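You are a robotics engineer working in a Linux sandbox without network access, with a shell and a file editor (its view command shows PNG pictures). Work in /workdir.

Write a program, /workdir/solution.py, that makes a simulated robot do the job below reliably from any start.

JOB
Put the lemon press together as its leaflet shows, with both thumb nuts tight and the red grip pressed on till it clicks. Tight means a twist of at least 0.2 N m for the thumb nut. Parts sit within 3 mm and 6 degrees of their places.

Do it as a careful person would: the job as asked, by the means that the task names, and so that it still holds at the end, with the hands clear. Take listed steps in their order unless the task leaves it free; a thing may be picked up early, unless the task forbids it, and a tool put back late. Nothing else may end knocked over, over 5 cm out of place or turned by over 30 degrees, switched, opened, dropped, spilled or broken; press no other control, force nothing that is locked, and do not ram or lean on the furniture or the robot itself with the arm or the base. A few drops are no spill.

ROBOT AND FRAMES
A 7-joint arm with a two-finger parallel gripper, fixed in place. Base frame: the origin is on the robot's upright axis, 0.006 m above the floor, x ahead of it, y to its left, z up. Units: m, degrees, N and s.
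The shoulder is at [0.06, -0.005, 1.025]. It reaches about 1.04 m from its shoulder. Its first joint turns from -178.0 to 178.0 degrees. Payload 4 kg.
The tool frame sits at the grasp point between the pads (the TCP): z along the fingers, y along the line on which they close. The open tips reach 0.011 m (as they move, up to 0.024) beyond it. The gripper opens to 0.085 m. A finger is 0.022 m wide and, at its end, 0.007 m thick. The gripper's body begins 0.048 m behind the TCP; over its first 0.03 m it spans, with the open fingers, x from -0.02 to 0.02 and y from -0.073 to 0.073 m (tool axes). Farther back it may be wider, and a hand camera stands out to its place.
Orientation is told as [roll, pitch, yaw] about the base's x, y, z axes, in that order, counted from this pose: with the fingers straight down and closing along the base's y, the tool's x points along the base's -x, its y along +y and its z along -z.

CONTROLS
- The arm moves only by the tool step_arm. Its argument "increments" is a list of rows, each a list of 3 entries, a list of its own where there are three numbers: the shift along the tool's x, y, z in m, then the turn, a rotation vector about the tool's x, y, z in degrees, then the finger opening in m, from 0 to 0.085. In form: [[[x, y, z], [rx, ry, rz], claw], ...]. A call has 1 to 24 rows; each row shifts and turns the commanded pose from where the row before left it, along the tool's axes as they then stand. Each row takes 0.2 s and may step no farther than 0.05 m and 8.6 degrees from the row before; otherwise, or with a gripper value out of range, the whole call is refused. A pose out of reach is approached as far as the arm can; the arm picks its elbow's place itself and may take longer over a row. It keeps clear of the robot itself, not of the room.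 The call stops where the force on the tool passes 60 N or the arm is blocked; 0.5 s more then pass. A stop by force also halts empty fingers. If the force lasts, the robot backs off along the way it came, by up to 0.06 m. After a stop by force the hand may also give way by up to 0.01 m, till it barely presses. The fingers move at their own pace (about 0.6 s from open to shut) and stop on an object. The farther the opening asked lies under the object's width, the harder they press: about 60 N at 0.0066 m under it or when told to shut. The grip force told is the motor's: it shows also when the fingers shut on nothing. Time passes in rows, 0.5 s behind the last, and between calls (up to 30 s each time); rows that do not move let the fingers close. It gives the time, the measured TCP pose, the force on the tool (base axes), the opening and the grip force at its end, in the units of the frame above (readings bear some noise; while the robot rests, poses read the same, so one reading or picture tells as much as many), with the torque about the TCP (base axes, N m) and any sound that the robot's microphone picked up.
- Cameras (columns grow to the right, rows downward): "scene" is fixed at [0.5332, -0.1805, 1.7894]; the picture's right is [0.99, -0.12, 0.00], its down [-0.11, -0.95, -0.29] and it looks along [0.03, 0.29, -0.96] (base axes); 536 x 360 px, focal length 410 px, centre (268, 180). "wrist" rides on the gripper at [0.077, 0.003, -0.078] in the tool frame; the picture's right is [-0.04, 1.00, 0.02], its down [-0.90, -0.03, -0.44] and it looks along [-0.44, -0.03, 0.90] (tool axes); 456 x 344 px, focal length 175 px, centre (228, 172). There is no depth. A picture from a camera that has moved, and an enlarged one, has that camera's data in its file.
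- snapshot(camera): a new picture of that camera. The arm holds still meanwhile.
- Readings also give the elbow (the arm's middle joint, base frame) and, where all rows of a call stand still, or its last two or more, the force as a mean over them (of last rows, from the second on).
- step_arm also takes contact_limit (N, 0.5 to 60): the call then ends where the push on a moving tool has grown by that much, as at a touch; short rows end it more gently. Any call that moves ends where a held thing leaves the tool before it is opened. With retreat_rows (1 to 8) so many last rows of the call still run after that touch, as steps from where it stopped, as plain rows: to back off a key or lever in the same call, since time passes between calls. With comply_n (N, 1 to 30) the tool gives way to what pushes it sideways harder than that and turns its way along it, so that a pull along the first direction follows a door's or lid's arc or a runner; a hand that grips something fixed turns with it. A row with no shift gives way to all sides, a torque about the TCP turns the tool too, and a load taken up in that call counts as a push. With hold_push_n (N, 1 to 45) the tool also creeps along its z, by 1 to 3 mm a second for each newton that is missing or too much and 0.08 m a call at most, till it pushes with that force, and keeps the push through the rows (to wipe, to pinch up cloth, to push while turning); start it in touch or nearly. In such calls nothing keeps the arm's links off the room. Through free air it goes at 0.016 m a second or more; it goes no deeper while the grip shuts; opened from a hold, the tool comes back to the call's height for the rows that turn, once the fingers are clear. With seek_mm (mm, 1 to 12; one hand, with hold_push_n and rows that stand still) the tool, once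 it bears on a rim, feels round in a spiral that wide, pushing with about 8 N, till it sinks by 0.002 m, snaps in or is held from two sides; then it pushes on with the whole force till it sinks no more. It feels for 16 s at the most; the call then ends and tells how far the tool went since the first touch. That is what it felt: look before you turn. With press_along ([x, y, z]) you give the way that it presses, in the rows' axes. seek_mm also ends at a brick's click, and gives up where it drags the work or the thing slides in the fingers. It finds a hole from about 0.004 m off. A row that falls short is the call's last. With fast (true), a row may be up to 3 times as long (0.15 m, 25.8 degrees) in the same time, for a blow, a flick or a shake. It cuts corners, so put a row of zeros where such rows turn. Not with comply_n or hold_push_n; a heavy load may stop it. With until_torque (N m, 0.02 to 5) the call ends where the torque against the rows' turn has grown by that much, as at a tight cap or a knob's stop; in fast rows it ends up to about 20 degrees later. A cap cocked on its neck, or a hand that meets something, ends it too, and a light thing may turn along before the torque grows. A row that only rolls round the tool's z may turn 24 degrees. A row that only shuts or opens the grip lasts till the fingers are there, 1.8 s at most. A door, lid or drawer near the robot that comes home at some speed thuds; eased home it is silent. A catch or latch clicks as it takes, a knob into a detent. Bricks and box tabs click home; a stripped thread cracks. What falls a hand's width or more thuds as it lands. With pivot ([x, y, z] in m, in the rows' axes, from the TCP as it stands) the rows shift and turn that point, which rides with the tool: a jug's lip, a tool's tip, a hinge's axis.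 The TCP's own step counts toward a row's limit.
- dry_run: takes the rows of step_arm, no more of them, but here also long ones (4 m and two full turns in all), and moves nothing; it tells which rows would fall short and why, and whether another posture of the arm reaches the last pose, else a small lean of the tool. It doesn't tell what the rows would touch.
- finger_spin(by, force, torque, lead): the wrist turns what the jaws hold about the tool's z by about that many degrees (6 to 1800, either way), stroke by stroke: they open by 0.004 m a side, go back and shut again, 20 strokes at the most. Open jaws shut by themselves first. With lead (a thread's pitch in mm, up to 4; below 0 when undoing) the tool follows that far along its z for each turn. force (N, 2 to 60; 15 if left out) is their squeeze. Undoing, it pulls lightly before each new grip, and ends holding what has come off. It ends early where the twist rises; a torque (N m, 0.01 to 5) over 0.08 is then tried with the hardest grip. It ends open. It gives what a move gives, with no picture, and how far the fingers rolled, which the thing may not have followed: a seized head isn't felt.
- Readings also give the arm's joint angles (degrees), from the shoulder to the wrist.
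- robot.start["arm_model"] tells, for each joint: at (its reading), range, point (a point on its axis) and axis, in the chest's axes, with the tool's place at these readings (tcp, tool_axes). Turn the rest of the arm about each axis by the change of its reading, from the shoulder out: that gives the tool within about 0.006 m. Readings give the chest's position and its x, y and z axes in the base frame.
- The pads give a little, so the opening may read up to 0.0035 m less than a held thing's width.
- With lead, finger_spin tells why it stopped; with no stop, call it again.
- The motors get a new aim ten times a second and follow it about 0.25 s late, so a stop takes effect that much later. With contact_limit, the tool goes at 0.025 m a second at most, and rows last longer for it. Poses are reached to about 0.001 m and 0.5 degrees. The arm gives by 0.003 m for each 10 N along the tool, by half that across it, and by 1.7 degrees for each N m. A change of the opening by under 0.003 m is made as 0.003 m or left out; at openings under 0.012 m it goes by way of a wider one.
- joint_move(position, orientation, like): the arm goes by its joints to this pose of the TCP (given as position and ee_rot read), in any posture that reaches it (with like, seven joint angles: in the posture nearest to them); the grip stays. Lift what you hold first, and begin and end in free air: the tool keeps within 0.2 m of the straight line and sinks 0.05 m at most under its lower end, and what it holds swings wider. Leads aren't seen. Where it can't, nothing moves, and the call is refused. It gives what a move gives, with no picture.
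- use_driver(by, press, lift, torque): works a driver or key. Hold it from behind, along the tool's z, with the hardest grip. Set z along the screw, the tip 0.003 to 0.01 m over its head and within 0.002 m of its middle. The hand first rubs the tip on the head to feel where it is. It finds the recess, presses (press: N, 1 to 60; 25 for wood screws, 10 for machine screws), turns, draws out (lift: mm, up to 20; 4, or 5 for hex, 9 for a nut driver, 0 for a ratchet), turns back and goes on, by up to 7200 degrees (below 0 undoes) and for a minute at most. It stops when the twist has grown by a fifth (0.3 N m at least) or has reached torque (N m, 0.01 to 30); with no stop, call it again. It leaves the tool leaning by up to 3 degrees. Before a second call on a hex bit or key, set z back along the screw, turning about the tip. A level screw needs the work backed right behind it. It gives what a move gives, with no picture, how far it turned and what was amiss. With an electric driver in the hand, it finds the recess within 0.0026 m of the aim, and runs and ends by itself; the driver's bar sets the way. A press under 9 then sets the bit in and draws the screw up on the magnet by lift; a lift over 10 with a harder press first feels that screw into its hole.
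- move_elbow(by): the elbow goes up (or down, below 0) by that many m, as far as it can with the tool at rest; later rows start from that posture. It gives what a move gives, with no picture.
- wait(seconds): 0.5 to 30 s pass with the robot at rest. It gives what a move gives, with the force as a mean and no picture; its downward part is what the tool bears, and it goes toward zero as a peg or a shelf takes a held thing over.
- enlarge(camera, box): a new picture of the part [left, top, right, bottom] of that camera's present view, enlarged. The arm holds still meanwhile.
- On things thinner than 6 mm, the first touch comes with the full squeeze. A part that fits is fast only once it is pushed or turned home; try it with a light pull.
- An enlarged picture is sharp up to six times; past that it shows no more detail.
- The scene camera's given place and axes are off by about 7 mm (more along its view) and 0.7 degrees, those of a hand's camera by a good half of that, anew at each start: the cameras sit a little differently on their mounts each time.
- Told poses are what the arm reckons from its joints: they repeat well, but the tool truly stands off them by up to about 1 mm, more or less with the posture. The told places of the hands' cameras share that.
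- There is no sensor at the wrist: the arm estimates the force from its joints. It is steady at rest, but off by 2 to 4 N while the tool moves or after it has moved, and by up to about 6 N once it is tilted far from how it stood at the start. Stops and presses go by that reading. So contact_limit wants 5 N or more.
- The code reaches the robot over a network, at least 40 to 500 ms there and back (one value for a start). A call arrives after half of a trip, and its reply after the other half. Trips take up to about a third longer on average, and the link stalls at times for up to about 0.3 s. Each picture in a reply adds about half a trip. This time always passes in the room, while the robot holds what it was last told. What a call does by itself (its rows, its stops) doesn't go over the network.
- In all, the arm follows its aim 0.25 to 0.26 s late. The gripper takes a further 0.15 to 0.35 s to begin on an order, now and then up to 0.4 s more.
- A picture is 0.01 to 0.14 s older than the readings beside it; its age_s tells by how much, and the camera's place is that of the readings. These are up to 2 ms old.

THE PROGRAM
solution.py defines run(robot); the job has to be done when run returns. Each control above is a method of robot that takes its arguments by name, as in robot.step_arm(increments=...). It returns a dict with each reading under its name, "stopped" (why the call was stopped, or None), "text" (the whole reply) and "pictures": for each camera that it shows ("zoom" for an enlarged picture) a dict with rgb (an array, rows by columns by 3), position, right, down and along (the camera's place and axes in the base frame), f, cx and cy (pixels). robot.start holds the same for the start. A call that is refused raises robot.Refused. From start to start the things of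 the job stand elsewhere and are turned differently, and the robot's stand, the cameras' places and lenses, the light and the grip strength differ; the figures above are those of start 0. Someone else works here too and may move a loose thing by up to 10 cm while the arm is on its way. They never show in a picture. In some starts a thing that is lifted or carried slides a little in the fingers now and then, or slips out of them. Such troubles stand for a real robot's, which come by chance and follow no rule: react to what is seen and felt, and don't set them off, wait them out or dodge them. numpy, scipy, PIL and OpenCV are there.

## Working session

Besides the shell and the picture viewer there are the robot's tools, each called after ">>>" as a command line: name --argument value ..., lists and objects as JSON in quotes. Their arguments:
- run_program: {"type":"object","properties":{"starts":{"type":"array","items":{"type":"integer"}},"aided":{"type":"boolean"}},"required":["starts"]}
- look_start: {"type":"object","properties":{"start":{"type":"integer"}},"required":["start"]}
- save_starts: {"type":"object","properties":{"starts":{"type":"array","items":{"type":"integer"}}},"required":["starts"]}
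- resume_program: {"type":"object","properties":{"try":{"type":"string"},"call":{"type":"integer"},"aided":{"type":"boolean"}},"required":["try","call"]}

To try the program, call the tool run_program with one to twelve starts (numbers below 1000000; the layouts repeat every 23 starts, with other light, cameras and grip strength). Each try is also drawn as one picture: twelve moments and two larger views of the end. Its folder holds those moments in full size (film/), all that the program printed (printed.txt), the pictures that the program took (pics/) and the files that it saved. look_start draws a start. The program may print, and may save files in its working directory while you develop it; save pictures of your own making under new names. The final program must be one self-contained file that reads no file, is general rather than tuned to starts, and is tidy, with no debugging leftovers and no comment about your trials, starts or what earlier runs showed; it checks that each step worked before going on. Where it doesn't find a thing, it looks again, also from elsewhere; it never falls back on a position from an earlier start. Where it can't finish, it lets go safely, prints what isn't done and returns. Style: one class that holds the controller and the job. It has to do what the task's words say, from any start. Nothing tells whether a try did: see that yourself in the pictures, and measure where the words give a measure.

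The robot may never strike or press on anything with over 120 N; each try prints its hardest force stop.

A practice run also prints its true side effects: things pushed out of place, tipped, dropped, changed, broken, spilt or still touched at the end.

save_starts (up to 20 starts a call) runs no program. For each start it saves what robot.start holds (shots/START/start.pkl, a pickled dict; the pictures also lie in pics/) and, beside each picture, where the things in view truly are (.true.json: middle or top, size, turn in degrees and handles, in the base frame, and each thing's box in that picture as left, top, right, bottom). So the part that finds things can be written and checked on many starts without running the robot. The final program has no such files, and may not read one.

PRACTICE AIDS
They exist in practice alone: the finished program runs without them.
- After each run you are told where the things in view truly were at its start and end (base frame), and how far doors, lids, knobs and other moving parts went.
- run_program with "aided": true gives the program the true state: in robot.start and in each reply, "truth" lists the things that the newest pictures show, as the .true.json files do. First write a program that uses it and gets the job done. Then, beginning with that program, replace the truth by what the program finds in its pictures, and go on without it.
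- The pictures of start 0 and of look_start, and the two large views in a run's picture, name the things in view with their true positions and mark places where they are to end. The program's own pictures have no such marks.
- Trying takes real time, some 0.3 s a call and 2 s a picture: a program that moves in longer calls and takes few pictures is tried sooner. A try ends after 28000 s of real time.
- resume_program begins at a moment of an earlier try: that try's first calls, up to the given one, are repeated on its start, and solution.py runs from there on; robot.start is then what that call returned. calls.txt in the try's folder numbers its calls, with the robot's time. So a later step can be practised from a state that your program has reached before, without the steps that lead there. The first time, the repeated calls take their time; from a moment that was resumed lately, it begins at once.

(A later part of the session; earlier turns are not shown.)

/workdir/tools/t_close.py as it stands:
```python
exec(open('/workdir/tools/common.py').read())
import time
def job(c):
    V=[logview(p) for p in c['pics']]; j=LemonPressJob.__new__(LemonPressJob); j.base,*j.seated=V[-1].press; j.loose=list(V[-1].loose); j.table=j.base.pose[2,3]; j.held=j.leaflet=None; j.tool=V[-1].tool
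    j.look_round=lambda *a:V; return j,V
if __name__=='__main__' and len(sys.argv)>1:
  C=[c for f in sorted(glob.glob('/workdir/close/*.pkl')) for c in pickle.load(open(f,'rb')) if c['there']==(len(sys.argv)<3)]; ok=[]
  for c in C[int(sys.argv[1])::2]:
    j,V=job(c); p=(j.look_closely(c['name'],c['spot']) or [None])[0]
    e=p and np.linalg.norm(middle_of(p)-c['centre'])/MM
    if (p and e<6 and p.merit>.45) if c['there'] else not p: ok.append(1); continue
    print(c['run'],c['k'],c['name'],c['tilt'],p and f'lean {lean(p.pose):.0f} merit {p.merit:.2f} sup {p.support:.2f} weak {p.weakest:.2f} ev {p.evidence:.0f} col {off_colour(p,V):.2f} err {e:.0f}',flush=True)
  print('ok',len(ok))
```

```bash
cd /workdir && ls src tools && wc -l src/*.py && cat tools/build.sh
```

```text
src:
00_head.py
10_shapes.py
15_parts.py
20_vision.py
22_calibrate.py
24_search.py
30_hand.py
50_arm.py
55_find.py
60_work.py
90_run.py

tools:
E.sh
L.sh
N.sh
S.sh
ba0.py
build.sh
common.py
ed.py
lg.py
mk_close.py
mk_coarse.py
mk_held.py
mk_survey.py
mos.py
moves.py
sf1.py
sf2.py
sf3.py
sf4.py
sfc.py
stat.py
sv.py
sv_rep.py
t_base.py
t_base2.py
t_cal.py
t_close.py
t_coarse1.py
t_coarse2.py
t_det.py
t_fall.py
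t_fing.py
t_fing2.py
t_fing3.py
t_fing4.py
t_first.py
t_fit.py
t_flip.py
t_grip.py
t_held.py
t_leaf.py
t_mem.py
t_mount.py
t_plan.py
t_survey.py
t_sv.py
t_turn.py
v.py
   113 src/00_head.py
   165 src/10_shapes.py
   213 src/15_parts.py
   183 src/20_vision.py
   154 src/22_calibrate.py
   264 src/24_search.py
   164 src/30_hand.py
   279 src/50_arm.py
   175 src/55_find.py
   549 src/60_work.py
     2 src/90_run.py
  2261 total
#!/bin/bash
# build.sh [dev|final] [extra files]
cd /workdir; m=$1; shift
if [ "$m" = final ]; then cat src/*.py > solution.py; else cat src/*.py dev_log.py "$@" > solution.py; fi
python3 -c "import ast;ast.parse(open('solution.py').read())" && wc -l solution.py
```

```bash
cd /workdir && time python3 tools/t_close.py 0 2>&1 | tail -8
```

```text
034_118 169 ring bridge 13 None
034_124 58 short sleeve 105 lean 76 merit 0.45 sup 0.54 weak 0.41 ev 242 col 0.00 err 1
034_125 178 domed plunger 108 lean 108 merit 0.38 sup 0.48 weak 0.33 ev 640 col 0.00 err 1
ok 33
real	2m3.862s
user	2m2.142s
sys	0m0.966s
```

```bash
cd /workdir && tools/build.sh dev && cp -r src /tmp/src_036
```

```text
2361 solution.py
```

>>> run_program --starts '[161,162,163,165,166,167,168,172]' --aided true

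```text
start 161: the program ran to its end; ended at 1430 s after 1140 calls; force stops 0; side effects: none; picture: runs/036_start161/film.png
truly, at the start (base frame, m): lemon press base middle [0.612, 0.175, 0.827], turned 93.0 degrees; steel beaker middle [0.684, -0.071, 0.77], turned -67.0 degrees; short sleeve middle [0.206, 0.314, 0.763], turned 92.0 degrees; short sleeve middle [0.499, 0.335, 0.763], turned 41.0 degrees; ring bridge middle [0.277, 0.37, 0.757], turned 26.0 degrees; pip strainer middle [0.764, -0.189, 0.757], turned 22.0 degrees; reamer cone middle [0.764, -0.03, 0.763], turned 10.0 degrees; domed plunger middle [0.857, 0.008, 0.803], turned -60.0 degrees; long sleeve middle [0.397, 0.311, 0.785], turned 164.0 degrees; long sleeve middle [0.466, 0.361, 0.785], turned -30.0 degrees; crossbar middle [0.253, 0.448, 0.758], turned -145.0 degrees; guide bush middle [0.909, 0.091, 0.743], turned 138.0 degrees; thumb nut middle [0.486, 0.555, 0.742], turned -22.0 degrees; thumb nut middle [0.489, 0.425, 0.753], turned 97.0 degrees; palm grip middle [0.842, -0.163, 0.759], turned -78.0 degrees; peg board middle [0.354, 0.405, 0.747], turned -55.0 degrees
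truly, at the end (base frame, m): lemon press base middle [0.613, 0.175, 0.827], turned 93.0 degrees; short sleeve middle [0.617, 0.109, 0.781], turned -114.0 degrees; ring bridge middle [0.614, 0.175, 0.814], turned 93.0 degrees; pip strainer middle [0.614, 0.176, 0.823], turned 66.0 degrees; domed plunger middle [0.615, 0.175, 0.88], turned 104.0 degrees; long sleeve middle [0.61, 0.242, 0.858], turned -51.0 degrees; long sleeve middle [0.617, 0.109, 0.858], turned 163.0 degrees; crossbar middle [0.613, 0.175, 0.902], turned -87.0 degrees; guide bush middle [0.614, 0.175, 0.907], turned 115.0 degrees; thumb nut middle [0.616, 0.109, 0.915], turned 66.0 degrees; palm grip middle [0.615, 0.175, 0.943], turned -54.0 degrees
domed plunger: it is not where it was seen
domed plunger: it slipped out of the fingers
thumb nut: it slipped out of the fingers
The lemon press is assembled.

start 162: the program ran to its end; ended at 1656 s after 1226 calls; force stops 0; side effects: none; picture: runs/036_start162/film.png
truly, at the start (base frame, m): lemon press base middle [0.556, 0.307, 0.828], turned -63.0 degrees; steel beaker middle [0.52, 0.018, 0.774], turned 114.0 degrees; short sleeve middle [0.282, 0.342, 0.778], turned -89.0 degrees; short sleeve middle [0.215, 0.633, 0.766], turned 145.0 degrees; ring bridge middle [0.201, 0.39, 0.761], turned -121.0 degrees; pip strainer middle [0.761, 0.013, 0.761], turned 116.0 degrees; reamer cone middle [0.613, 0.067, 0.767], turned 148.0 degrees; domed plunger middle [0.785, 0.169, 0.795], turned 124.0 degrees; long sleeve middle [0.317, 0.354, 0.788], turned 94.0 degrees; long sleeve middle [0.321, 0.406, 0.788], turned -95.0 degrees; crossbar middle [0.112, 0.449, 0.759], turned -120.0 degrees; guide bush middle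 [0.631, 0.2, 0.759], turned 23.0 degrees; thumb nut middle [0.281, 0.564, 0.757], turned -21.0 degrees; thumb nut middle [0.415, 0.5, 0.748], turned 69.0 degrees; palm grip middle [0.726, -0.119, 0.752], turned -69.0 degrees; peg board middle [0.237, 0.434, 0.751], turned -41.0 degrees
truly, at the end (base frame, m): lemon press base middle [0.558, 0.305, 0.828], turned -72.0 degrees; ring bridge middle [0.558, 0.305, 0.815], turned 109.0 degrees; pip strainer middle [0.558, 0.305, 0.825], turned -150.0 degrees; domed plunger middle [0.558, 0.306, 0.879], turned 173.0 degrees; long sleeve middle [0.538, 0.366, 0.858], turned -113.0 degrees; long sleeve middle [0.578, 0.244, 0.858], turned 103.0 degrees; crossbar middle [0.558, 0.305, 0.901], turned -72.0 degrees; guide bush middle [0.558, 0.306, 0.906], turned -49.0 degrees; thumb nut middle [0.578, 0.244, 0.913], turned 1.0 degrees; thumb nut middle [0.538, 0.366, 0.913], turned -117.0 degrees; palm grip middle [0.558, 0.306, 0.94], turned -179.0 degrees
palm grip: it slipped out of the fingers
palm grip: it slipped out of the fingers
The lemon press is assembled.

start 163: the program ran to its end; ended at 1704 s after 1206 calls; force stops 0; side effects: none; picture: runs/036_start163/film.png
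truly, at the start (base frame, m): lemon press base middle [0.586, 0.112, 0.829], turned -106.0 degrees; steel beaker middle [0.651, -0.085, 0.774], turned 61.0 degrees; short sleeve middle [0.282, 0.279, 0.777], turned -57.0 degrees; short sleeve middle [0.487, 0.31, 0.766], turned -131.0 degrees; ring bridge middle [0.292, 0.377, 0.76], turned -162.0 degrees; pip strainer middle [0.694, -0.174, 0.761], turned 131.0 degrees; reamer cone middle [0.781, -0.085, 0.767], turned 139.0 degrees; domed plunger middle [0.837, 0.011, 0.807], turned -163.0 degrees; long sleeve middle [0.387, 0.321, 0.788], turned -33.0 degrees; long sleeve middle [0.438, 0.374, 0.788], turned -136.0 degrees; crossbar middle [0.26, 0.436, 0.761], turned 23.0 degrees; guide bush middle [0.417, 0.537, 0.758], turned -127.0 degrees; thumb nut middle [0.722, 0.065, 0.757], turned -147.0 degrees; thumb nut middle [0.554, 0.442, 0.744], turned 112.0 degrees; palm grip middle [0.914, -0.137, 0.751], turned 88.0 degrees; peg board middle [0.357, 0.387, 0.75], turned -52.0 degrees
truly, at the end (base frame, m): lemon press base middle [0.581, 0.114, 0.829], turned -113.0 degrees; ring bridge middle [0.581, 0.114, 0.816], turned 67.0 degrees; pip strainer middle [0.581, 0.114, 0.825], turned -71.0 degrees; domed plunger middle [0.58, 0.113, 0.881], turned -97.0 degrees; long sleeve middle [0.606, 0.174, 0.859], turned 104.0 degrees; crossbar middle [0.581, 0.113, 0.903], turned 67.0 degrees; thumb nut middle [0.555, 0.053, 0.916], turned -171.0 degrees; thumb nut middle [0.606, 0.174, 0.916], turned 100.0 degrees; palm grip middle [0.58, 0.113, 0.944], turned -145.0 degrees
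long sleeve: it slipped out of the fingers
guide bush: it slipped out of the fingers
palm grip: the fingers did not get round it
The lemon press is assembled.

start 165: the program ran to its end; ended at 1745 s after 1619 calls; force stops 0; side effects: none; picture: runs/036_start165/film.png
truly, at the start (base frame, m): lemon press base middle [0.5, 0.227, 0.828], turned 50.0 degrees; steel beaker middle [0.58, -0.007, 0.773], turned -72.0 degrees; short sleeve middle [0.356, 0.387, 0.764], turned 80.0 degrees; short sleeve middle [0.382, 0.448, 0.776], turned -22.0 degrees; ring bridge middle [0.19, 0.48, 0.758], turned -136.0 degrees; pip strainer middle [0.676, -0.108, 0.759], turned 30.0 degrees; reamer cone middle [0.778, -0.054, 0.761], turned -47.0 degrees; domed plunger middle [0.799, 0.133, 0.805], turned -117.0 degrees; long sleeve middle [0.321, 0.404, 0.787], turned 178.0 degrees; long sleeve middle [0.288, 0.388, 0.787], turned 83.0 degrees; crossbar middle [0.165, 0.546, 0.759], turned 42.0 degrees; guide bush middle [0.373, 0.502, 0.757], turned 90.0 degrees; thumb nut middle [0.326, 0.627, 0.755], turned -121.0 degrees; thumb nut middle [0.759, 0.179, 0.755], turned 135.0 degrees; palm grip middle [0.708, 0.058, 0.762], turned 18.0 degrees; peg board middle [0.26, 0.496, 0.749], turned -56.0 degrees
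truly, at the end (base frame, m): lemon press base middle [0.5, 0.226, 0.828], turned 49.0 degrees; ring bridge middle [0.5, 0.226, 0.815], turned -131.0 degrees; pip strainer middle [0.501, 0.227, 0.824], turned 50.0 degrees; domed plunger middle [0.502, 0.226, 0.88], turned -98.0 degrees; long sleeve middle [0.458, 0.176, 0.858], turned 26.0 degrees; crossbar middle [0.501, 0.226, 0.903], turned 49.0 degrees; guide bush middle [0.501, 0.226, 0.908], turned 80.0 degrees; thumb nut middle [0.457, 0.176, 0.915], turned 132.0 degrees; thumb nut middle [0.543, 0.276, 0.915], turned 76.0 degrees; palm grip middle [0.502, 0.226, 0.944], turned -38.0 degrees
reamer cone: it is not where it was seen
reamer cone: it is not where it was seen
reamer cone: it is not where it was seen
reamer cone: it is not where it was seen
reamer cone: it is nowhere to be seen
reamer cone: it sits askew in the fingers
The lemon press is assembled.

start 166: the program ran to its end; ended at 1148 s after 1017 calls; force stops 0; side effects: none; picture: runs/036_start166/film.png
truly, at the start (base frame, m): lemon press base middle [0.46, -0.157, 0.821], turned -18.0 degrees; steel beaker middle [0.343, -0.348, 0.767], turned 45.0 degrees; short sleeve middle [0.317, 0.097, 0.771], turned -41.0 degrees; short sleeve middle [0.36, 0.0, 0.739], turned -177.0 degrees; ring bridge middle [0.404, 0.165, 0.754], turned 168.0 degrees; pip strainer middle [0.344, -0.439, 0.754], turned -132.0 degrees; reamer cone middle [0.454, -0.379, 0.761], turned -163.0 degrees; domed plunger middle [0.578, -0.337, 0.799], turned -136.0 degrees; long sleeve middle [0.435, 0.062, 0.781], turned -90.0 degrees; long sleeve middle [0.504, 0.09, 0.781], turned 95.0 degrees; crossbar middle [0.41, 0.266,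 0.754], turned 0.0 degrees; guide bush middle [0.648, -0.46, 0.74], turned -39.0 degrees; thumb nut middle [0.575, 0.069, 0.75], turned 48.0 degrees; thumb nut middle [0.61, 0.157, 0.75], turned 81.0 degrees; palm grip middle [0.465, -0.513, 0.757], turned -50.0 degrees; peg board middle [0.458, 0.164, 0.744], turned -92.0 degrees
truly, at the end (base frame, m): lemon press base middle [0.459, -0.156, 0.821], turned -19.0 degrees; steel beaker middle [0.46, -0.155, 0.772], turned 147.0 degrees; short sleeve middle [0.52, -0.176, 0.776], turned -30.0 degrees; short sleeve middle [0.398, -0.135, 0.776], turned 34.0 degrees; ring bridge middle [0.46, -0.156, 0.808], turned 161.0 degrees; pip strainer middle [0.46, -0.156, 0.818], turned 135.0 degrees; domed plunger middle [0.46, -0.157, 0.872], turned 145.0 degrees; long sleeve middle [0.398, -0.135, 0.851], turned -153.0 degrees; long sleeve middle [0.52, -0.176, 0.851], turned 92.0 degrees; crossbar middle [0.459, -0.156, 0.894], turned -19.0 degrees; guide bush middle [0.46, -0.156, 0.899], turned -58.0 degrees; thumb nut middle [0.398, -0.135, 0.906], turned 96.0 degrees; thumb nut middle [0.52, -0.176, 0.906], turned 177.0 degrees; palm grip middle [0.46, -0.157, 0.934], turned -127.0 degrees
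The lemon press is assembled.

start 167: the program ran to its end; ended at 1478 s after 1012 calls; force stops 0; side effects: none; picture: runs/036_start167/film.png
truly, at the start (base frame, m): lemon press base middle [0.659, 0.137, 0.833], turned -170.0 degrees; steel beaker middle [0.664, -0.17, 0.776], turned -175.0 degrees; short sleeve middle [0.402, 0.49, 0.769], turned 69.0 degrees; short sleeve middle [0.461, 0.244, 0.781], turned 23.0 degrees; ring bridge middle [0.359, 0.287, 0.763], turned 41.0 degrees; pip strainer middle [0.75, -0.297, 0.763], turned 135.0 degrees; reamer cone middle [0.753, -0.096, 0.769], turned -88.0 degrees; domed plunger middle [0.951, -0.049, 0.799], turned 129.0 degrees; long sleeve middle [0.415, 0.197, 0.792], turned 112.0 degrees; long sleeve middle [0.502, 0.294, 0.792], turned -79.0 degrees; crossbar middle [0.304, 0.367, 0.764], turned -164.0 degrees; guide bush middle [0.889, 0.003, 0.749], turned -5.0 degrees; thumb nut middle [0.47, 0.412, 0.759], turned -81.0 degrees; thumb nut middle [0.558, 0.462, 0.747], turned 42.0 degrees; palm grip middle [0.801, -0.126, 0.766], turned -34.0 degrees; peg board middle [0.399, 0.32, 0.753], turned -57.0 degrees
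truly, at the end (base frame, m): lemon press base middle [0.658, 0.137, 0.833], turned -170.0 degrees; steel beaker middle [0.659, 0.138, 0.783], turned -105.0 degrees; short sleeve middle [0.593, 0.125, 0.787], turned -176.0 degrees; short sleeve middle [0.725, 0.149, 0.787], turned 137.0 degrees; ring bridge middle [0.658, 0.138, 0.82], turned 10.0 degrees; pip strainer middle [0.658, 0.138, 0.83], turned -140.0 degrees; domed plunger middle [0.658, 0.139, 0.887], turned -130.0 degrees; long sleeve middle [0.593, 0.126, 0.864], turned 17.0 degrees; long sleeve middle [0.725, 0.149, 0.864], turned -85.0 degrees; crossbar middle [0.659, 0.138, 0.909], turned -170.0 degrees; guide bush middle [0.659, 0.138, 0.914], turned -42.0 degrees; thumb nut middle [0.593, 0.125, 0.922], turned 39.0 degrees; thumb nut middle [0.724, 0.149, 0.922], turned 10.0 degrees; palm grip middle [0.658, 0.139, 0.951], turned 66.0 degrees
The lemon press is assembled.

start 168: the program ran to its end; ended at 1813 s after 1156 calls; force stops 0; side effects: none; picture: runs/036_start168/film.png
truly, at the start (base frame, m): lemon press base middle [0.487, -0.158, 0.833], turned -48.0 degrees; steel beaker middle [0.419, -0.466, 0.781], turned -26.0 degrees; short sleeve middle [0.469, 0.018, 0.784], turned 90.0 degrees; short sleeve middle [0.294, 0.027, 0.773], turned -32.0 degrees; ring bridge middle [0.406, 0.095, 0.767], turned -178.0 degrees; pip strainer middle [0.379, -0.568, 0.768], turned 12.0 degrees; reamer cone middle [0.558, -0.498, 0.775], turned 159.0 degrees; domed plunger middle [0.646, -0.557, 0.813], turned 16.0 degrees; long sleeve middle [0.387, 0.001, 0.794], turned 145.0 degrees; long sleeve middle [0.532, -0.006, 0.794], turned -52.0 degrees; crossbar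 middle [0.403, 0.164, 0.768], turned -178.0 degrees; guide bush middle [0.649, -0.456, 0.767], turned 146.0 degrees; thumb nut middle [0.598, 0.064, 0.763], turned 131.0 degrees; thumb nut middle [0.595, 0.127, 0.763], turned -177.0 degrees; palm grip middle [0.452, -0.565, 0.771], turned -10.0 degrees; peg board middle [0.462, 0.079, 0.758], turned -88.0 degrees
truly, at the end (base frame, m): lemon press base middle [0.485, -0.157, 0.833], turned -48.0 degrees; steel beaker middle [0.487, -0.157, 0.786], turned 76.0 degrees; short sleeve middle [0.443, -0.11, 0.789], turned -136.0 degrees; short sleeve middle [0.527, -0.203, 0.789], turned 115.0 degrees; ring bridge middle [0.486, -0.157, 0.821], turned 132.0 degrees; pip strainer middle [0.487, -0.157, 0.83], turned 159.0 degrees; domed plunger middle [0.487, -0.157, 0.883], turned -17.0 degrees; long sleeve middle [0.443, -0.11, 0.862], turned 67.0 degrees; long sleeve middle [0.528, -0.203, 0.862], turned -56.0 degrees; crossbar middle [0.486, -0.157, 0.905], turned 132.0 degrees; guide bush middle [0.487, -0.157, 0.909], turned 159.0 degrees; thumb nut middle [0.443, -0.11, 0.917], turned -76.0 degrees; thumb nut middle [0.528, -0.203, 0.917], turned 133.0 degrees; palm grip middle [0.487, -0.157, 0.943], turned 5.0 degrees
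The lemon press is assembled.

start 172: the program ran to its end; ended at 1404 s after 1103 calls; force stops 0; side effects: none; picture: runs/036_start172/film.png
truly, at the start (base frame, m): lemon press base middle [0.528, -0.118, 0.838], turned -147.0 degrees; steel beaker middle [0.424, -0.433, 0.785], turned -32.0 degrees; short sleeve middle [0.476, 0.05, 0.789], turned -67.0 degrees; short sleeve middle [0.431, 0.018, 0.789], turned -179.0 degrees; ring bridge middle [0.377, 0.139, 0.772], turned -23.0 degrees; pip strainer middle [0.425, -0.547, 0.772], turned 33.0 degrees; reamer cone middle [0.514, -0.606, 0.779], turned -15.0 degrees; domed plunger middle [0.604, -0.411, 0.817], turned -148.0 degrees; long sleeve middle [0.427, 0.046, 0.799], turned -31.0 degrees; long sleeve middle [0.363, 0.016, 0.799], turned 108.0 degrees; crossbar middle [0.378, 0.208, 0.773], turned -1.0 degrees; guide bush middle [0.717, -0.46, 0.759], turned 28.0 degrees; thumb nut middle [0.629, 0.198, 0.757], turned 82.0 degrees; thumb nut middle [0.644, 0.119, 0.757], turned 111.0 degrees; palm grip middle [0.492, -0.433, 0.775], turned 125.0 degrees; peg board middle [0.432, 0.119, 0.763], turned -91.0 degrees
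truly, at the end (base frame, m): lemon press base middle [0.527, -0.116, 0.838], turned -147.0 degrees; short sleeve middle [0.475, -0.151, 0.794], turned -4.0 degrees; ring bridge middle [0.528, -0.116, 0.826], turned -146.0 degrees; pip strainer middle [0.528, -0.116, 0.835], turned -53.0 degrees; domed plunger middle [0.529, -0.117, 0.889], turned 20.0 degrees; long sleeve middle [0.474, -0.151, 0.868], turned -118.0 degrees; crossbar middle [0.528, -0.116, 0.91], turned 33.0 degrees; guide bush middle [0.528, -0.116, 0.915], turned 4.0 degrees; thumb nut middle [0.474, -0.151, 0.923], turned 90.0 degrees; thumb nut middle [0.58, -0.081, 0.923], turned 159.0 degrees; palm grip middle [0.529, -0.117, 0.95], turned 7.0 degrees
guide bush: it is not where it was seen
The lemon press is assembled.
```

```bash
cd /workdir; tools/build.sh final; cp solution.py /tmp/solution_036_final.py; cat tools/E.sh; grep -n -i "cone" runs/036_start165/log.txt | cut -c1-220 | head -70
```

```text
2261 solution.py
#!/bin/bash
# E.sh NNN : compact events per start
for d in /workdir/runs/$1_*; do echo "$(basename $d): $(grep '!!!!!\|Traceback\|Error' $d/log.txt | sed "s/!!!!! //; s/RuntimeError//; s/vs truth.*tilt/tilt/; s/thumb nut/nut/; s/guide bush/bush/; s/palm grip/grip/; s/reamer cone/cone/; s/steel beaker/beaker/; s/the fingers did not get round it/NOTROUND/; s/it is not where it was seen/NOTTHERE/; s/it is nowhere to be seen/NOWHERE/; s/it sits askew in the fingers/ASKEW/; s/it slipped out of the fingers/SLIP/; s/the arm was stopped on its way/ARMSTOP/; s/[()'\"]//g" | uniq -c | sed 's/^ *1 //; s/^ *\([0-9]*\) /\1x /' | paste -sd'|')"; done
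29:  stock reamer cone [776. -54. 765.] lean 13 merit 0.52 vs truth [-1.7  0.3  3.6] tilt 27
270:===== reamer cone cpu 42
271:  plan reamer cone cost 2.145 pitch -30 open 0.059 aside True  lean 13.216 r 0.716
274:  plan reamer cone cost 2.586 pitch 30 open 0.059 aside True  lean 21.182 r 0.715
276:  sight_loose.fit reamer cone p121 d=[ 0.2 -0.2 -0. ] r=[0. 0. 0.] lean 21 sup 0.24 weak 0.20 ev 13 vs truth [ 0.3 -0.5  1.4] tilt 27
277:!!!!! reamer cone RuntimeError('it is not where it was seen')
293:  finds reamer cone p127 least 0.13 cpu 44 lean 14 merit 0.59 vs truth [-1.   1.3  3.4] tilt 27
300:  finds reamer cone p133 least 0.4 cpu 46 lean 20 merit 0.59 vs truth [-0.4  0.4  2.7] tilt 27
301:  plan reamer cone cost 1.876 pitch 30 open 0.059 aside True  lean 19.715 r 0.715
304:  plan reamer cone cost 2.525 pitch 40 open 0.059 aside True  lean 24.867 r 0.715
306:  sight_loose.fit reamer cone p136 d=[ 0.1 -0.1 -0. ] r=[0. 0. 0.] lean 25 sup 0.42 weak 0.24 ev 23 vs truth [ 0.2 -0.6  1. ] tilt 27
309:  sight_loose.fit reamer cone p137 d=[ 0.3  0.1 -0.1] r=[0. 0. 0.] lean 25 sup 0.22 weak 0.16 ev 12 vs truth [ 0.5 -0.5  0.9] tilt 27
310:!!!!! reamer cone RuntimeError('it is not where it was seen')
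326:  finds reamer cone p143 least 0.13 cpu 48 lean 15 merit 0.60 vs truth [-0.9  1.   3.5] tilt 27
333:  finds reamer cone p149 least 0.4 cpu 49 lean 19 merit 0.61 vs truth [-0.3  0.6  2.2] tilt 27
334:  plan reamer cone cost 1.771 pitch 30 open 0.059 aside True  lean 19.429 r 0.715
337:  plan reamer cone cost 2.528 pitch 40 open 0.059 aside True  lean 24.937 r 0.714
339:  sight_loose.fit reamer cone p152 d=[ 0.1 -0.   0. ] r=[0. 0. 0.] lean 25 sup 0.44 weak 0.27 ev 24 vs truth [ 0.1 -0.7  1.3] tilt 27
342:  sight_loose.fit reamer cone p153 d=[ 0.3 -0.1 -0.1] r=[0. 0. 0.] lean 25 sup 0.21 weak 0.12 ev 11 vs truth [ 0.4 -0.7  1.3] tilt 27
343:!!!!! reamer cone RuntimeError('it is not where it was seen')
359:  finds reamer cone p159 least 0.13 cpu 51 lean 14 merit 0.62 vs truth [-0.8  1.2  3. ] tilt 27
366:  finds reamer cone p165 least 0.4 cpu 53 lean 19 merit 0.60 vs truth [-0.3  0.4  2.1] tilt 27
367:  plan reamer cone cost 1.809 pitch 30 open 0.059 aside True  lean 19.47 r 0.715
370:  plan reamer cone cost 2.518 pitch 40 open 0.059 aside True  lean 25.12 r 0.714
372:  sight_loose.fit reamer cone p168 d=[ 0.1 -0.2 -0. ] r=[0. 0. 0.] lean 25 sup 0.43 weak 0.25 ev 23 vs truth [ 0.3 -0.5  1.2] tilt 27
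375:  sight_loose.fit reamer cone p169 d=[ 0.1 -0.1 -0. ] r=[0. 0. 0.] lean 25 sup 0.19 weak 0.14 ev 10 vs truth [ 0.4 -0.6  1.1] tilt 27
376:!!!!! reamer cone RuntimeError('it is not where it was seen')
392:  finds reamer cone p175 least 0.13 cpu 55 lean 14 merit 0.58 vs truth [-1.   1.2  3.5] tilt 27
399:  finds reamer cone p181 least 0.4 cpu 56
400:  finds reamer cone p181 least 0.3 cpu 61
422:  finds reamer cone p217 least 0.13 cpu 65 lean 14 merit 0.52 vs truth [-1.1  0.2  3. ] tilt 27
429:  finds reamer cone p223 least 0.4 cpu 67
430:  finds reamer cone p223 least 0.3 cpu 73
437:  finds reamer cone p229 least 0.4 cpu 75
438:  finds reamer cone p229 least 0.3 cpu 81
445:  finds reamer cone p235 least 0.4 cpu 83
446:  finds reamer cone p235 least 0.3 cpu 89
453:  finds reamer cone p241 least 0.4 cpu 91
454:  finds reamer cone p241 least 0.3 cpu 97
461:  finds reamer cone p247 least 0.4 cpu 99
462:  finds reamer cone p247 least 0.3 cpu 105
463:!!!!! reamer cone RuntimeError('it is nowhere to be seen')
487:  finds reamer cone p283 least 0.13 cpu 108 lean 0 merit 0.41 vs truth [-2.7  2.5  4.8] tilt 27
494:  finds reamer cone p289 least 0.4 cpu 111
495:  finds reamer cone p289 least 0.3 cpu 116
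502:  finds reamer cone p295 least 0.4 cpu 118 lean 21 merit 0.58 vs truth [-0.4 -0.8  2. ] tilt 27
503:  plan reamer cone cost 2.593 pitch 30 open 0.059 aside True  lean 20.718 r 0.715
506:  plan reamer cone cost 2.505 pitch 40 open 0.059 aside True  lean 25.443 r 0.714
508:  sight_loose.fit reamer cone p298 d=[ 0.3 -0.2 -0. ] r=[0. 0. 0.] lean 25 sup 0.43 weak 0.25 ev 24 vs truth [ 0.3 -1.   1.7] tilt 27
511:  sight_loose.fit reamer cone p299 d=[ 0.4 -0.1 -0.1] r=[0. 0. 0.] lean 25 sup 0.26 weak 0.20 ev 14 vs truth [ 0.7 -1.1  1.6] tilt 27
515:  sight_held.fit reamer cone p300 d=[ 0.1 -0.2  0.1] r=[ 0. -0.  0.] lean 26 sup 0.22 weak 0.19 ev 10 vs truth [ 0.4 -0.7  1.4] tilt 27
516:  sight_held.best_fit reamer cone p300 d=[-2.2 -0.3  2.3] r=[-0.  0. -0.] lean 26 sup 0.24 weak 0.20 ev 12 vs truth [-0.6  0.8 -1.3] tilt 27
517:  sight_held.best_fit reamer cone p300 d=[-2.4 -0.7  2.4] r=[0.  0.1 0. ] lean 32 sup 0.23 weak 0.20 ev 11 vs truth [ 0.1  0.3 -2. ] tilt 27
518:  sight_held.best_fit reamer cone p300 d=[ 1.8 -0.7 -2.4] r=[ 0.  -0.1  0. ] lean 19 sup 0.23 weak 0.18 ev 11 vs truth [ 0.7 -0.3  4.6] tilt 27
519:!!!!! reamer cone RuntimeError('it sits askew in the fingers')
526:  plan reamer cone cost 7.864 pitch 0 open 0.059 aside False  lean 0.604 r 0.514
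529:  plan reamer cone cost 7.686 pitch 0 open 0.059 aside False  lean 0.0 r 0.513
531:  sight_loose.fit reamer cone p303 d=[-0.1 -0.   0. ] r=[0. 0. 0.] lean 0 sup 0.52 weak 0.39 ev 30 vs truth [-0.3  0.   0.1] tilt 0
534:  sight_loose.fit reamer cone p304 d=[-0.1 -0.   0. ] r=[0. 0. 0.] lean 0 sup 0.59 weak 0.46 ev 34 vs truth [-0.4 -0.   0.1] tilt 0
538:  sight_held.fit reamer cone p305 d=[0.1 0.1 0. ] r=[-0. -0. -0.] lean 0 sup 0.64 weak 0.43 ev 29 vs truth [-0.9 -0.3 -0.5] tilt 0
539:  sight_held.best_fit reamer cone p305 d=[0.1 0.1 0. ] r=[-0.1 -0.1 -0. ] lean 0 sup 0.63 weak 0.42 ev 29 vs truth [-0.9 -0.3 -0.5] tilt 0
540:  sight_held.best_fit reamer cone p305 d=[ 0.4  0.1 -0.5] r=[0.  0.2 0. ] lean 7 sup 0.65 weak 0.45 ev 30 vs truth [ 0.4 -0.  -0.1] tilt 0
541:  sight_held.best_fit reamer cone p305 d=[0.2 0.2 0.3] r=[-0.1 -0.2 -0. ] lean 7 sup 0.55 weak 0.37 ev 25 vs truth [-1.8 -0.7 -0.9] tilt 0
546:  sight_held.fit reamer cone p310 d=[0.1 0.1 0. ] r=[-0. -0. -0.] lean 1 sup 0.67 weak 0.51 ev 30 vs truth [ 0.1 -0.2  0.6] tilt 0
547:  sight_held.best_fit reamer cone p310 d=[ 0.2  0.1 -0.1] r=[-0.1 -0.1 -0. ] lean 1 sup 0.67 weak 0.51 ev 30 vs truth [ 0.1 -0.2  0.7] tilt 0
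548:  sight_held.best_fit reamer cone p310 d=[ 0.5  0.1 -0.6] r=[0.  0.3 0. ] lean 7 sup 0.65 weak 0.50 ev 30 vs truth [0.  1.2 1.2] tilt 0
549:  sight_held.best_fit reamer cone p310 d=[0.3 0.2 0.3] r=[-0.1 -0.2 -0. ] lean 7 sup 0.56 weak 0.42 ev 26 vs truth [ 0.3 -1.2  0.2] tilt 0
554:  sight_held.fit reamer cone p312 d=[0.1 0.  0. ] r=[ 0. -0. -0.] lean 1 sup 0.59 weak 0.41 ev 26 vs truth [-0.3 -0.3 -0.1] tilt 0
555:  sight_held.best_fit reamer cone p312 d=[ 0.2  0.  -0. ] r=[-0.  -0.1 -0. ] lean 1 sup 0.59 weak 0.42 ev 27 vs truth [-0.3 -0.2 -0. ] tilt 0
556:  sight_held.best_fit reamer cone p312 d=[ 0.5  0.  -0.5] r=[-0.   0.2  0. ] lean 7 sup 0.60 weak 0.44 ev 28 vs truth [-0.5  1.1  0.4] tilt 0
```

```bash
cd /workdir && cat src/55_find.py
```

```text
    # ----------------------------------------------------------- searching

    def spot_base(self):
        """The base's bearing, roughly, from wide views of the robot's front."""
        views = []
        for i, azimuth in enumerate(range(30, -31, -15)):
            radius, pitch = (0.58, 36) if i % 2 else (0.5, 18)
            self.travel(polar_pose(azimuth, radius, WORK_HEIGHTS[1] + 0.07, 0, pitch))
            views.append(self.view())
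        space = edge_space(views, SHOULDER + [0.45, 0, 0], 0.7, 4 * MM)
        guesses = proposals(space, "base", USUAL_SCALE, TABLE_HEIGHTS[::2])
        best = max(itertools.islice(guesses, 8),
                   key=lambda guess: guess.score - 0.3 * off_colour(guess, views))
        return bearing(best.pose[:3, 3] - SHOULDER)

    def sweep(self, azimuth):
        """Wide and enlarged pictures of the table to both sides of a bearing."""
        wide, tiles = [], []
        for heading, stops in ((-90, range(-38, 63, 20)), (90, range(52, -49, -20))):
            for i, stop in enumerate(stops):
                self.travel(self.clear(polar_pose(
                    azimuth + stop, 0.55, WORK_HEIGHTS[1] + 0.03, heading,
                    6 if i % 2 else 18)))
                wide.append(self.picture())
                under = bearing(self.view_from(self.tool).eye - SHOULDER)
                for radius in (0.41, 0.75):
                    spot = polar_pose(under, radius, TABLE_HEIGHTS.mean(), 0, 0)
                    tiles.append(self.picture(spot[:3, 3], 2))
        return wide, tiles

    def pad_pictures(self):
        return [self.picture(apply(self.tool, [0, side * 0.046, -0.01]), 2.6)
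                for side in (-1, 1)]

    def survey(self):
        """Calibrates the camera and finds the base, the leaflet and the parts."""
        self.unwind()
        pictures, tiles, pads = [], [], self.pad_pictures()
        for azimuth in (self.spot_base(), -25, 25):
            pads += self.pad_pictures()
            wide, more = self.sweep(azimuth)
            pictures, tiles = pictures + wide + more, tiles + more
            mount, features = calibrate(pictures)
            mount = mount_by_pads(pads + self.pad_pictures(), mount)
            views = [make_view(tile, mount) for tile in tiles]
            space = edge_space(views, SHOULDER + [0.45, 0, 0], 0.7, 4 * MM)
            base = find_base(space, USUAL_SCALE, TABLE_HEIGHTS)
            if base.support > SEEN:
                break
        else:
            raise TimeoutError("the base is nowhere to be seen")
        self.set_mount(mount)
        self.base, self.table = base, base.pose[2, 3]
        self.leaflet = leaflet_among(features, self.table)
        self.take_stock(edge_space(views, base.pose[:3, 3], 0.64, 2 * MM))

    def take_stock(self, space):
        for name in filter(self.missing, KINDS):
            found = self.finds(space, name, KINDS[name].tilts, 0.2)
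            self.loose += found[:self.missing(name)]
        for name in filter(self.missing, KINDS):
            self.comb(space, name)
        self.spots = spots_amid(space, [self.base] + self.loose, self.table)

    def missing(self, name):
        things = self.press() + self.loose + self.in_hand()
        return KINDS[name].count - sum(thing.name == name for thing in things)

    def finds(self, space, name, tilts, least, doubt=0.1):
        """The unknown parts of a kind that a space shows at these tilts, the best
        first. Those that might be features of the base or leaflet are doubted."""
        floors = self.table + np.array(
            [0, BOARD, RAIL] if KINDS[name].period == 180 else [0, BOARD])
        found = [part for tilt in tilts for part in candidates(
            space, name, self.base.scale, floors, tilt, self.seated + self.loose)]
        for part in found:
            part.merit -= (doubt * overlap(self.base, part)
                           + 0.25 * printed(self.leaflet, part))
        parts = []
        for part in sorted(found, key=lambda part: -part.merit):
            if part.merit > least and not any(overlap(part, other) for other in
                                              parts + self.seated + self.loose):
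                parts.append(part)
        return parts

    def look_round(self, spot, zoom=1.5):
        """Views from above of the table round a spot."""
        spot = np.r_[spot[:2], self.table + RAIL]
        azimuth = bearing(spot - SHOULDER)
        side = np.copysign(1, posture(self.aim)[1] - azimuth)
        views = []
        for out, aside in ((-1, -1), (1, -1), (1, 0), (-1, 0), (-1, 1), (1, 1)):
            offset = turn("z", azimuth) @ [0.06 * out, 0.1 * (aside - side), 0.27]
            self.travel(self.clear(frame(spot + offset,
                                         hand_axes(azimuth + 90 * side, 15))))
            views.append(self.view(spot, zoom))
        return views

    def look_closely(self, name, spot):
        """The missing parts of a kind at a spot, however they may lie there."""
        zoom = min(0.5 / np.ptp(KINDS[name].solid.skin[:, :3], axis=0).max(), 6)
        space = edge_space(self.look_round(spot, zoom), spot, 0.6 / zoom, 2 * MM)
        tilts = KINDS[name].tilts + KINDS[name].fallen
        found = (self.finds(space, name, tilts, 0.4, 0.03)
                 or self.finds(space, name, range(0, 181, 18), 0.3, 0.05))
        return found[:self.missing(name)]

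    def comb(self, space, name):
        """Looks closely at the likeliest places of a space for a missing part."""
        known = [thing for thing in self.seated + self.loose + [self.leaflet] if thing]
        spots = itertools.chain(
            map(middle_of, self.finds(space, name, KINDS[name].tilts, 0.13)[:2]),
            odd_spots(space, name, self.table + RAIL, known))
        fresh = (spot for spot in spots if MOST_LOOKS > sum(
            np.hypot(*(spot - other)[:2]) < 0.025 for other in self.looks[name]))
        for spot in itertools.islice(fresh, 5):
            parts = self.look_closely(name, spot)
            self.loose += parts
            self.looks[name] += [spot] * (1 if parts else MOST_LOOKS)
            if not self.missing(name):
                return

    def review(self, space, name):
        """Combs a space for a part, and for others that have left their places."""
        names = [name]
        for part in self.loose:
            found = fit(altered(part, rough=0.6 * MM), space.views,
                        leeway(3, 3, 3, 3), 5 * MM, self.neighbours(part))
            if found.support < SEEN / 2 and found.odds < -40:
                self.forget(part)
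                names.append(part.name)
        for each in filter(self.missing, dict.fromkeys(names)):
            self.comb(space, each)

    def search(self, name):
        """Looks for a missing part near where it last was, then everywhere."""
        strayed, self.strayed = self.strayed, None
        if strayed:
            spot = strayed.pose[:3, 3]
            self.review(edge_space(self.look_round(spot), spot, 0.26, 2 * MM),
                        strayed.name)
        if self.missing(name):
            spot = self.base.pose[:3, 3]
            _, tiles = self.sweep(bearing(spot - SHOULDER) + np.random.uniform(-9, 9))
            views = [make_view(tile, self.mount) for tile in tiles]
            self.review(edge_space(views, spot, 0.7, 2 * MM), name)

    def forget(self, part):
        self.loose = [other for other in self.loose if other is not part]

    def lose(self, part):
        self.forget(part)
        self.strayed = part

    def shift_press(self, pose):
        """Moves the press so that its base comes to this pose."""
        change = pose @ inv(self.base.pose)
        for thing in self.press():
            thing.pose = change @ thing.pose

    def confirm_press(self, base):
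        if base.support < 0.7 * SEEN:
            self.find_press()

    def find_press(self):
        """Finds the press anew, which sets the step back."""
        spot = self.base.pose[:3, 3]
        space = edge_space(self.look_round(spot), spot, 0.25, 4 * MM)
        base = find_base(space, self.base.scale, [self.table])
        require(base.support > 0.5 * SEEN, "the press is nowhere to be seen")
        yaw = wrap(bearing(base.pose[:, 0]) - bearing(self.base.pose[:, 0]), 180)
        self.shift_press(frame(np.r_[base.pose[:2, 3], self.table],
                               turn("z", yaw) @ self.base.pose[:3, :3]))
        raise RuntimeError("the press was not in its place")
```

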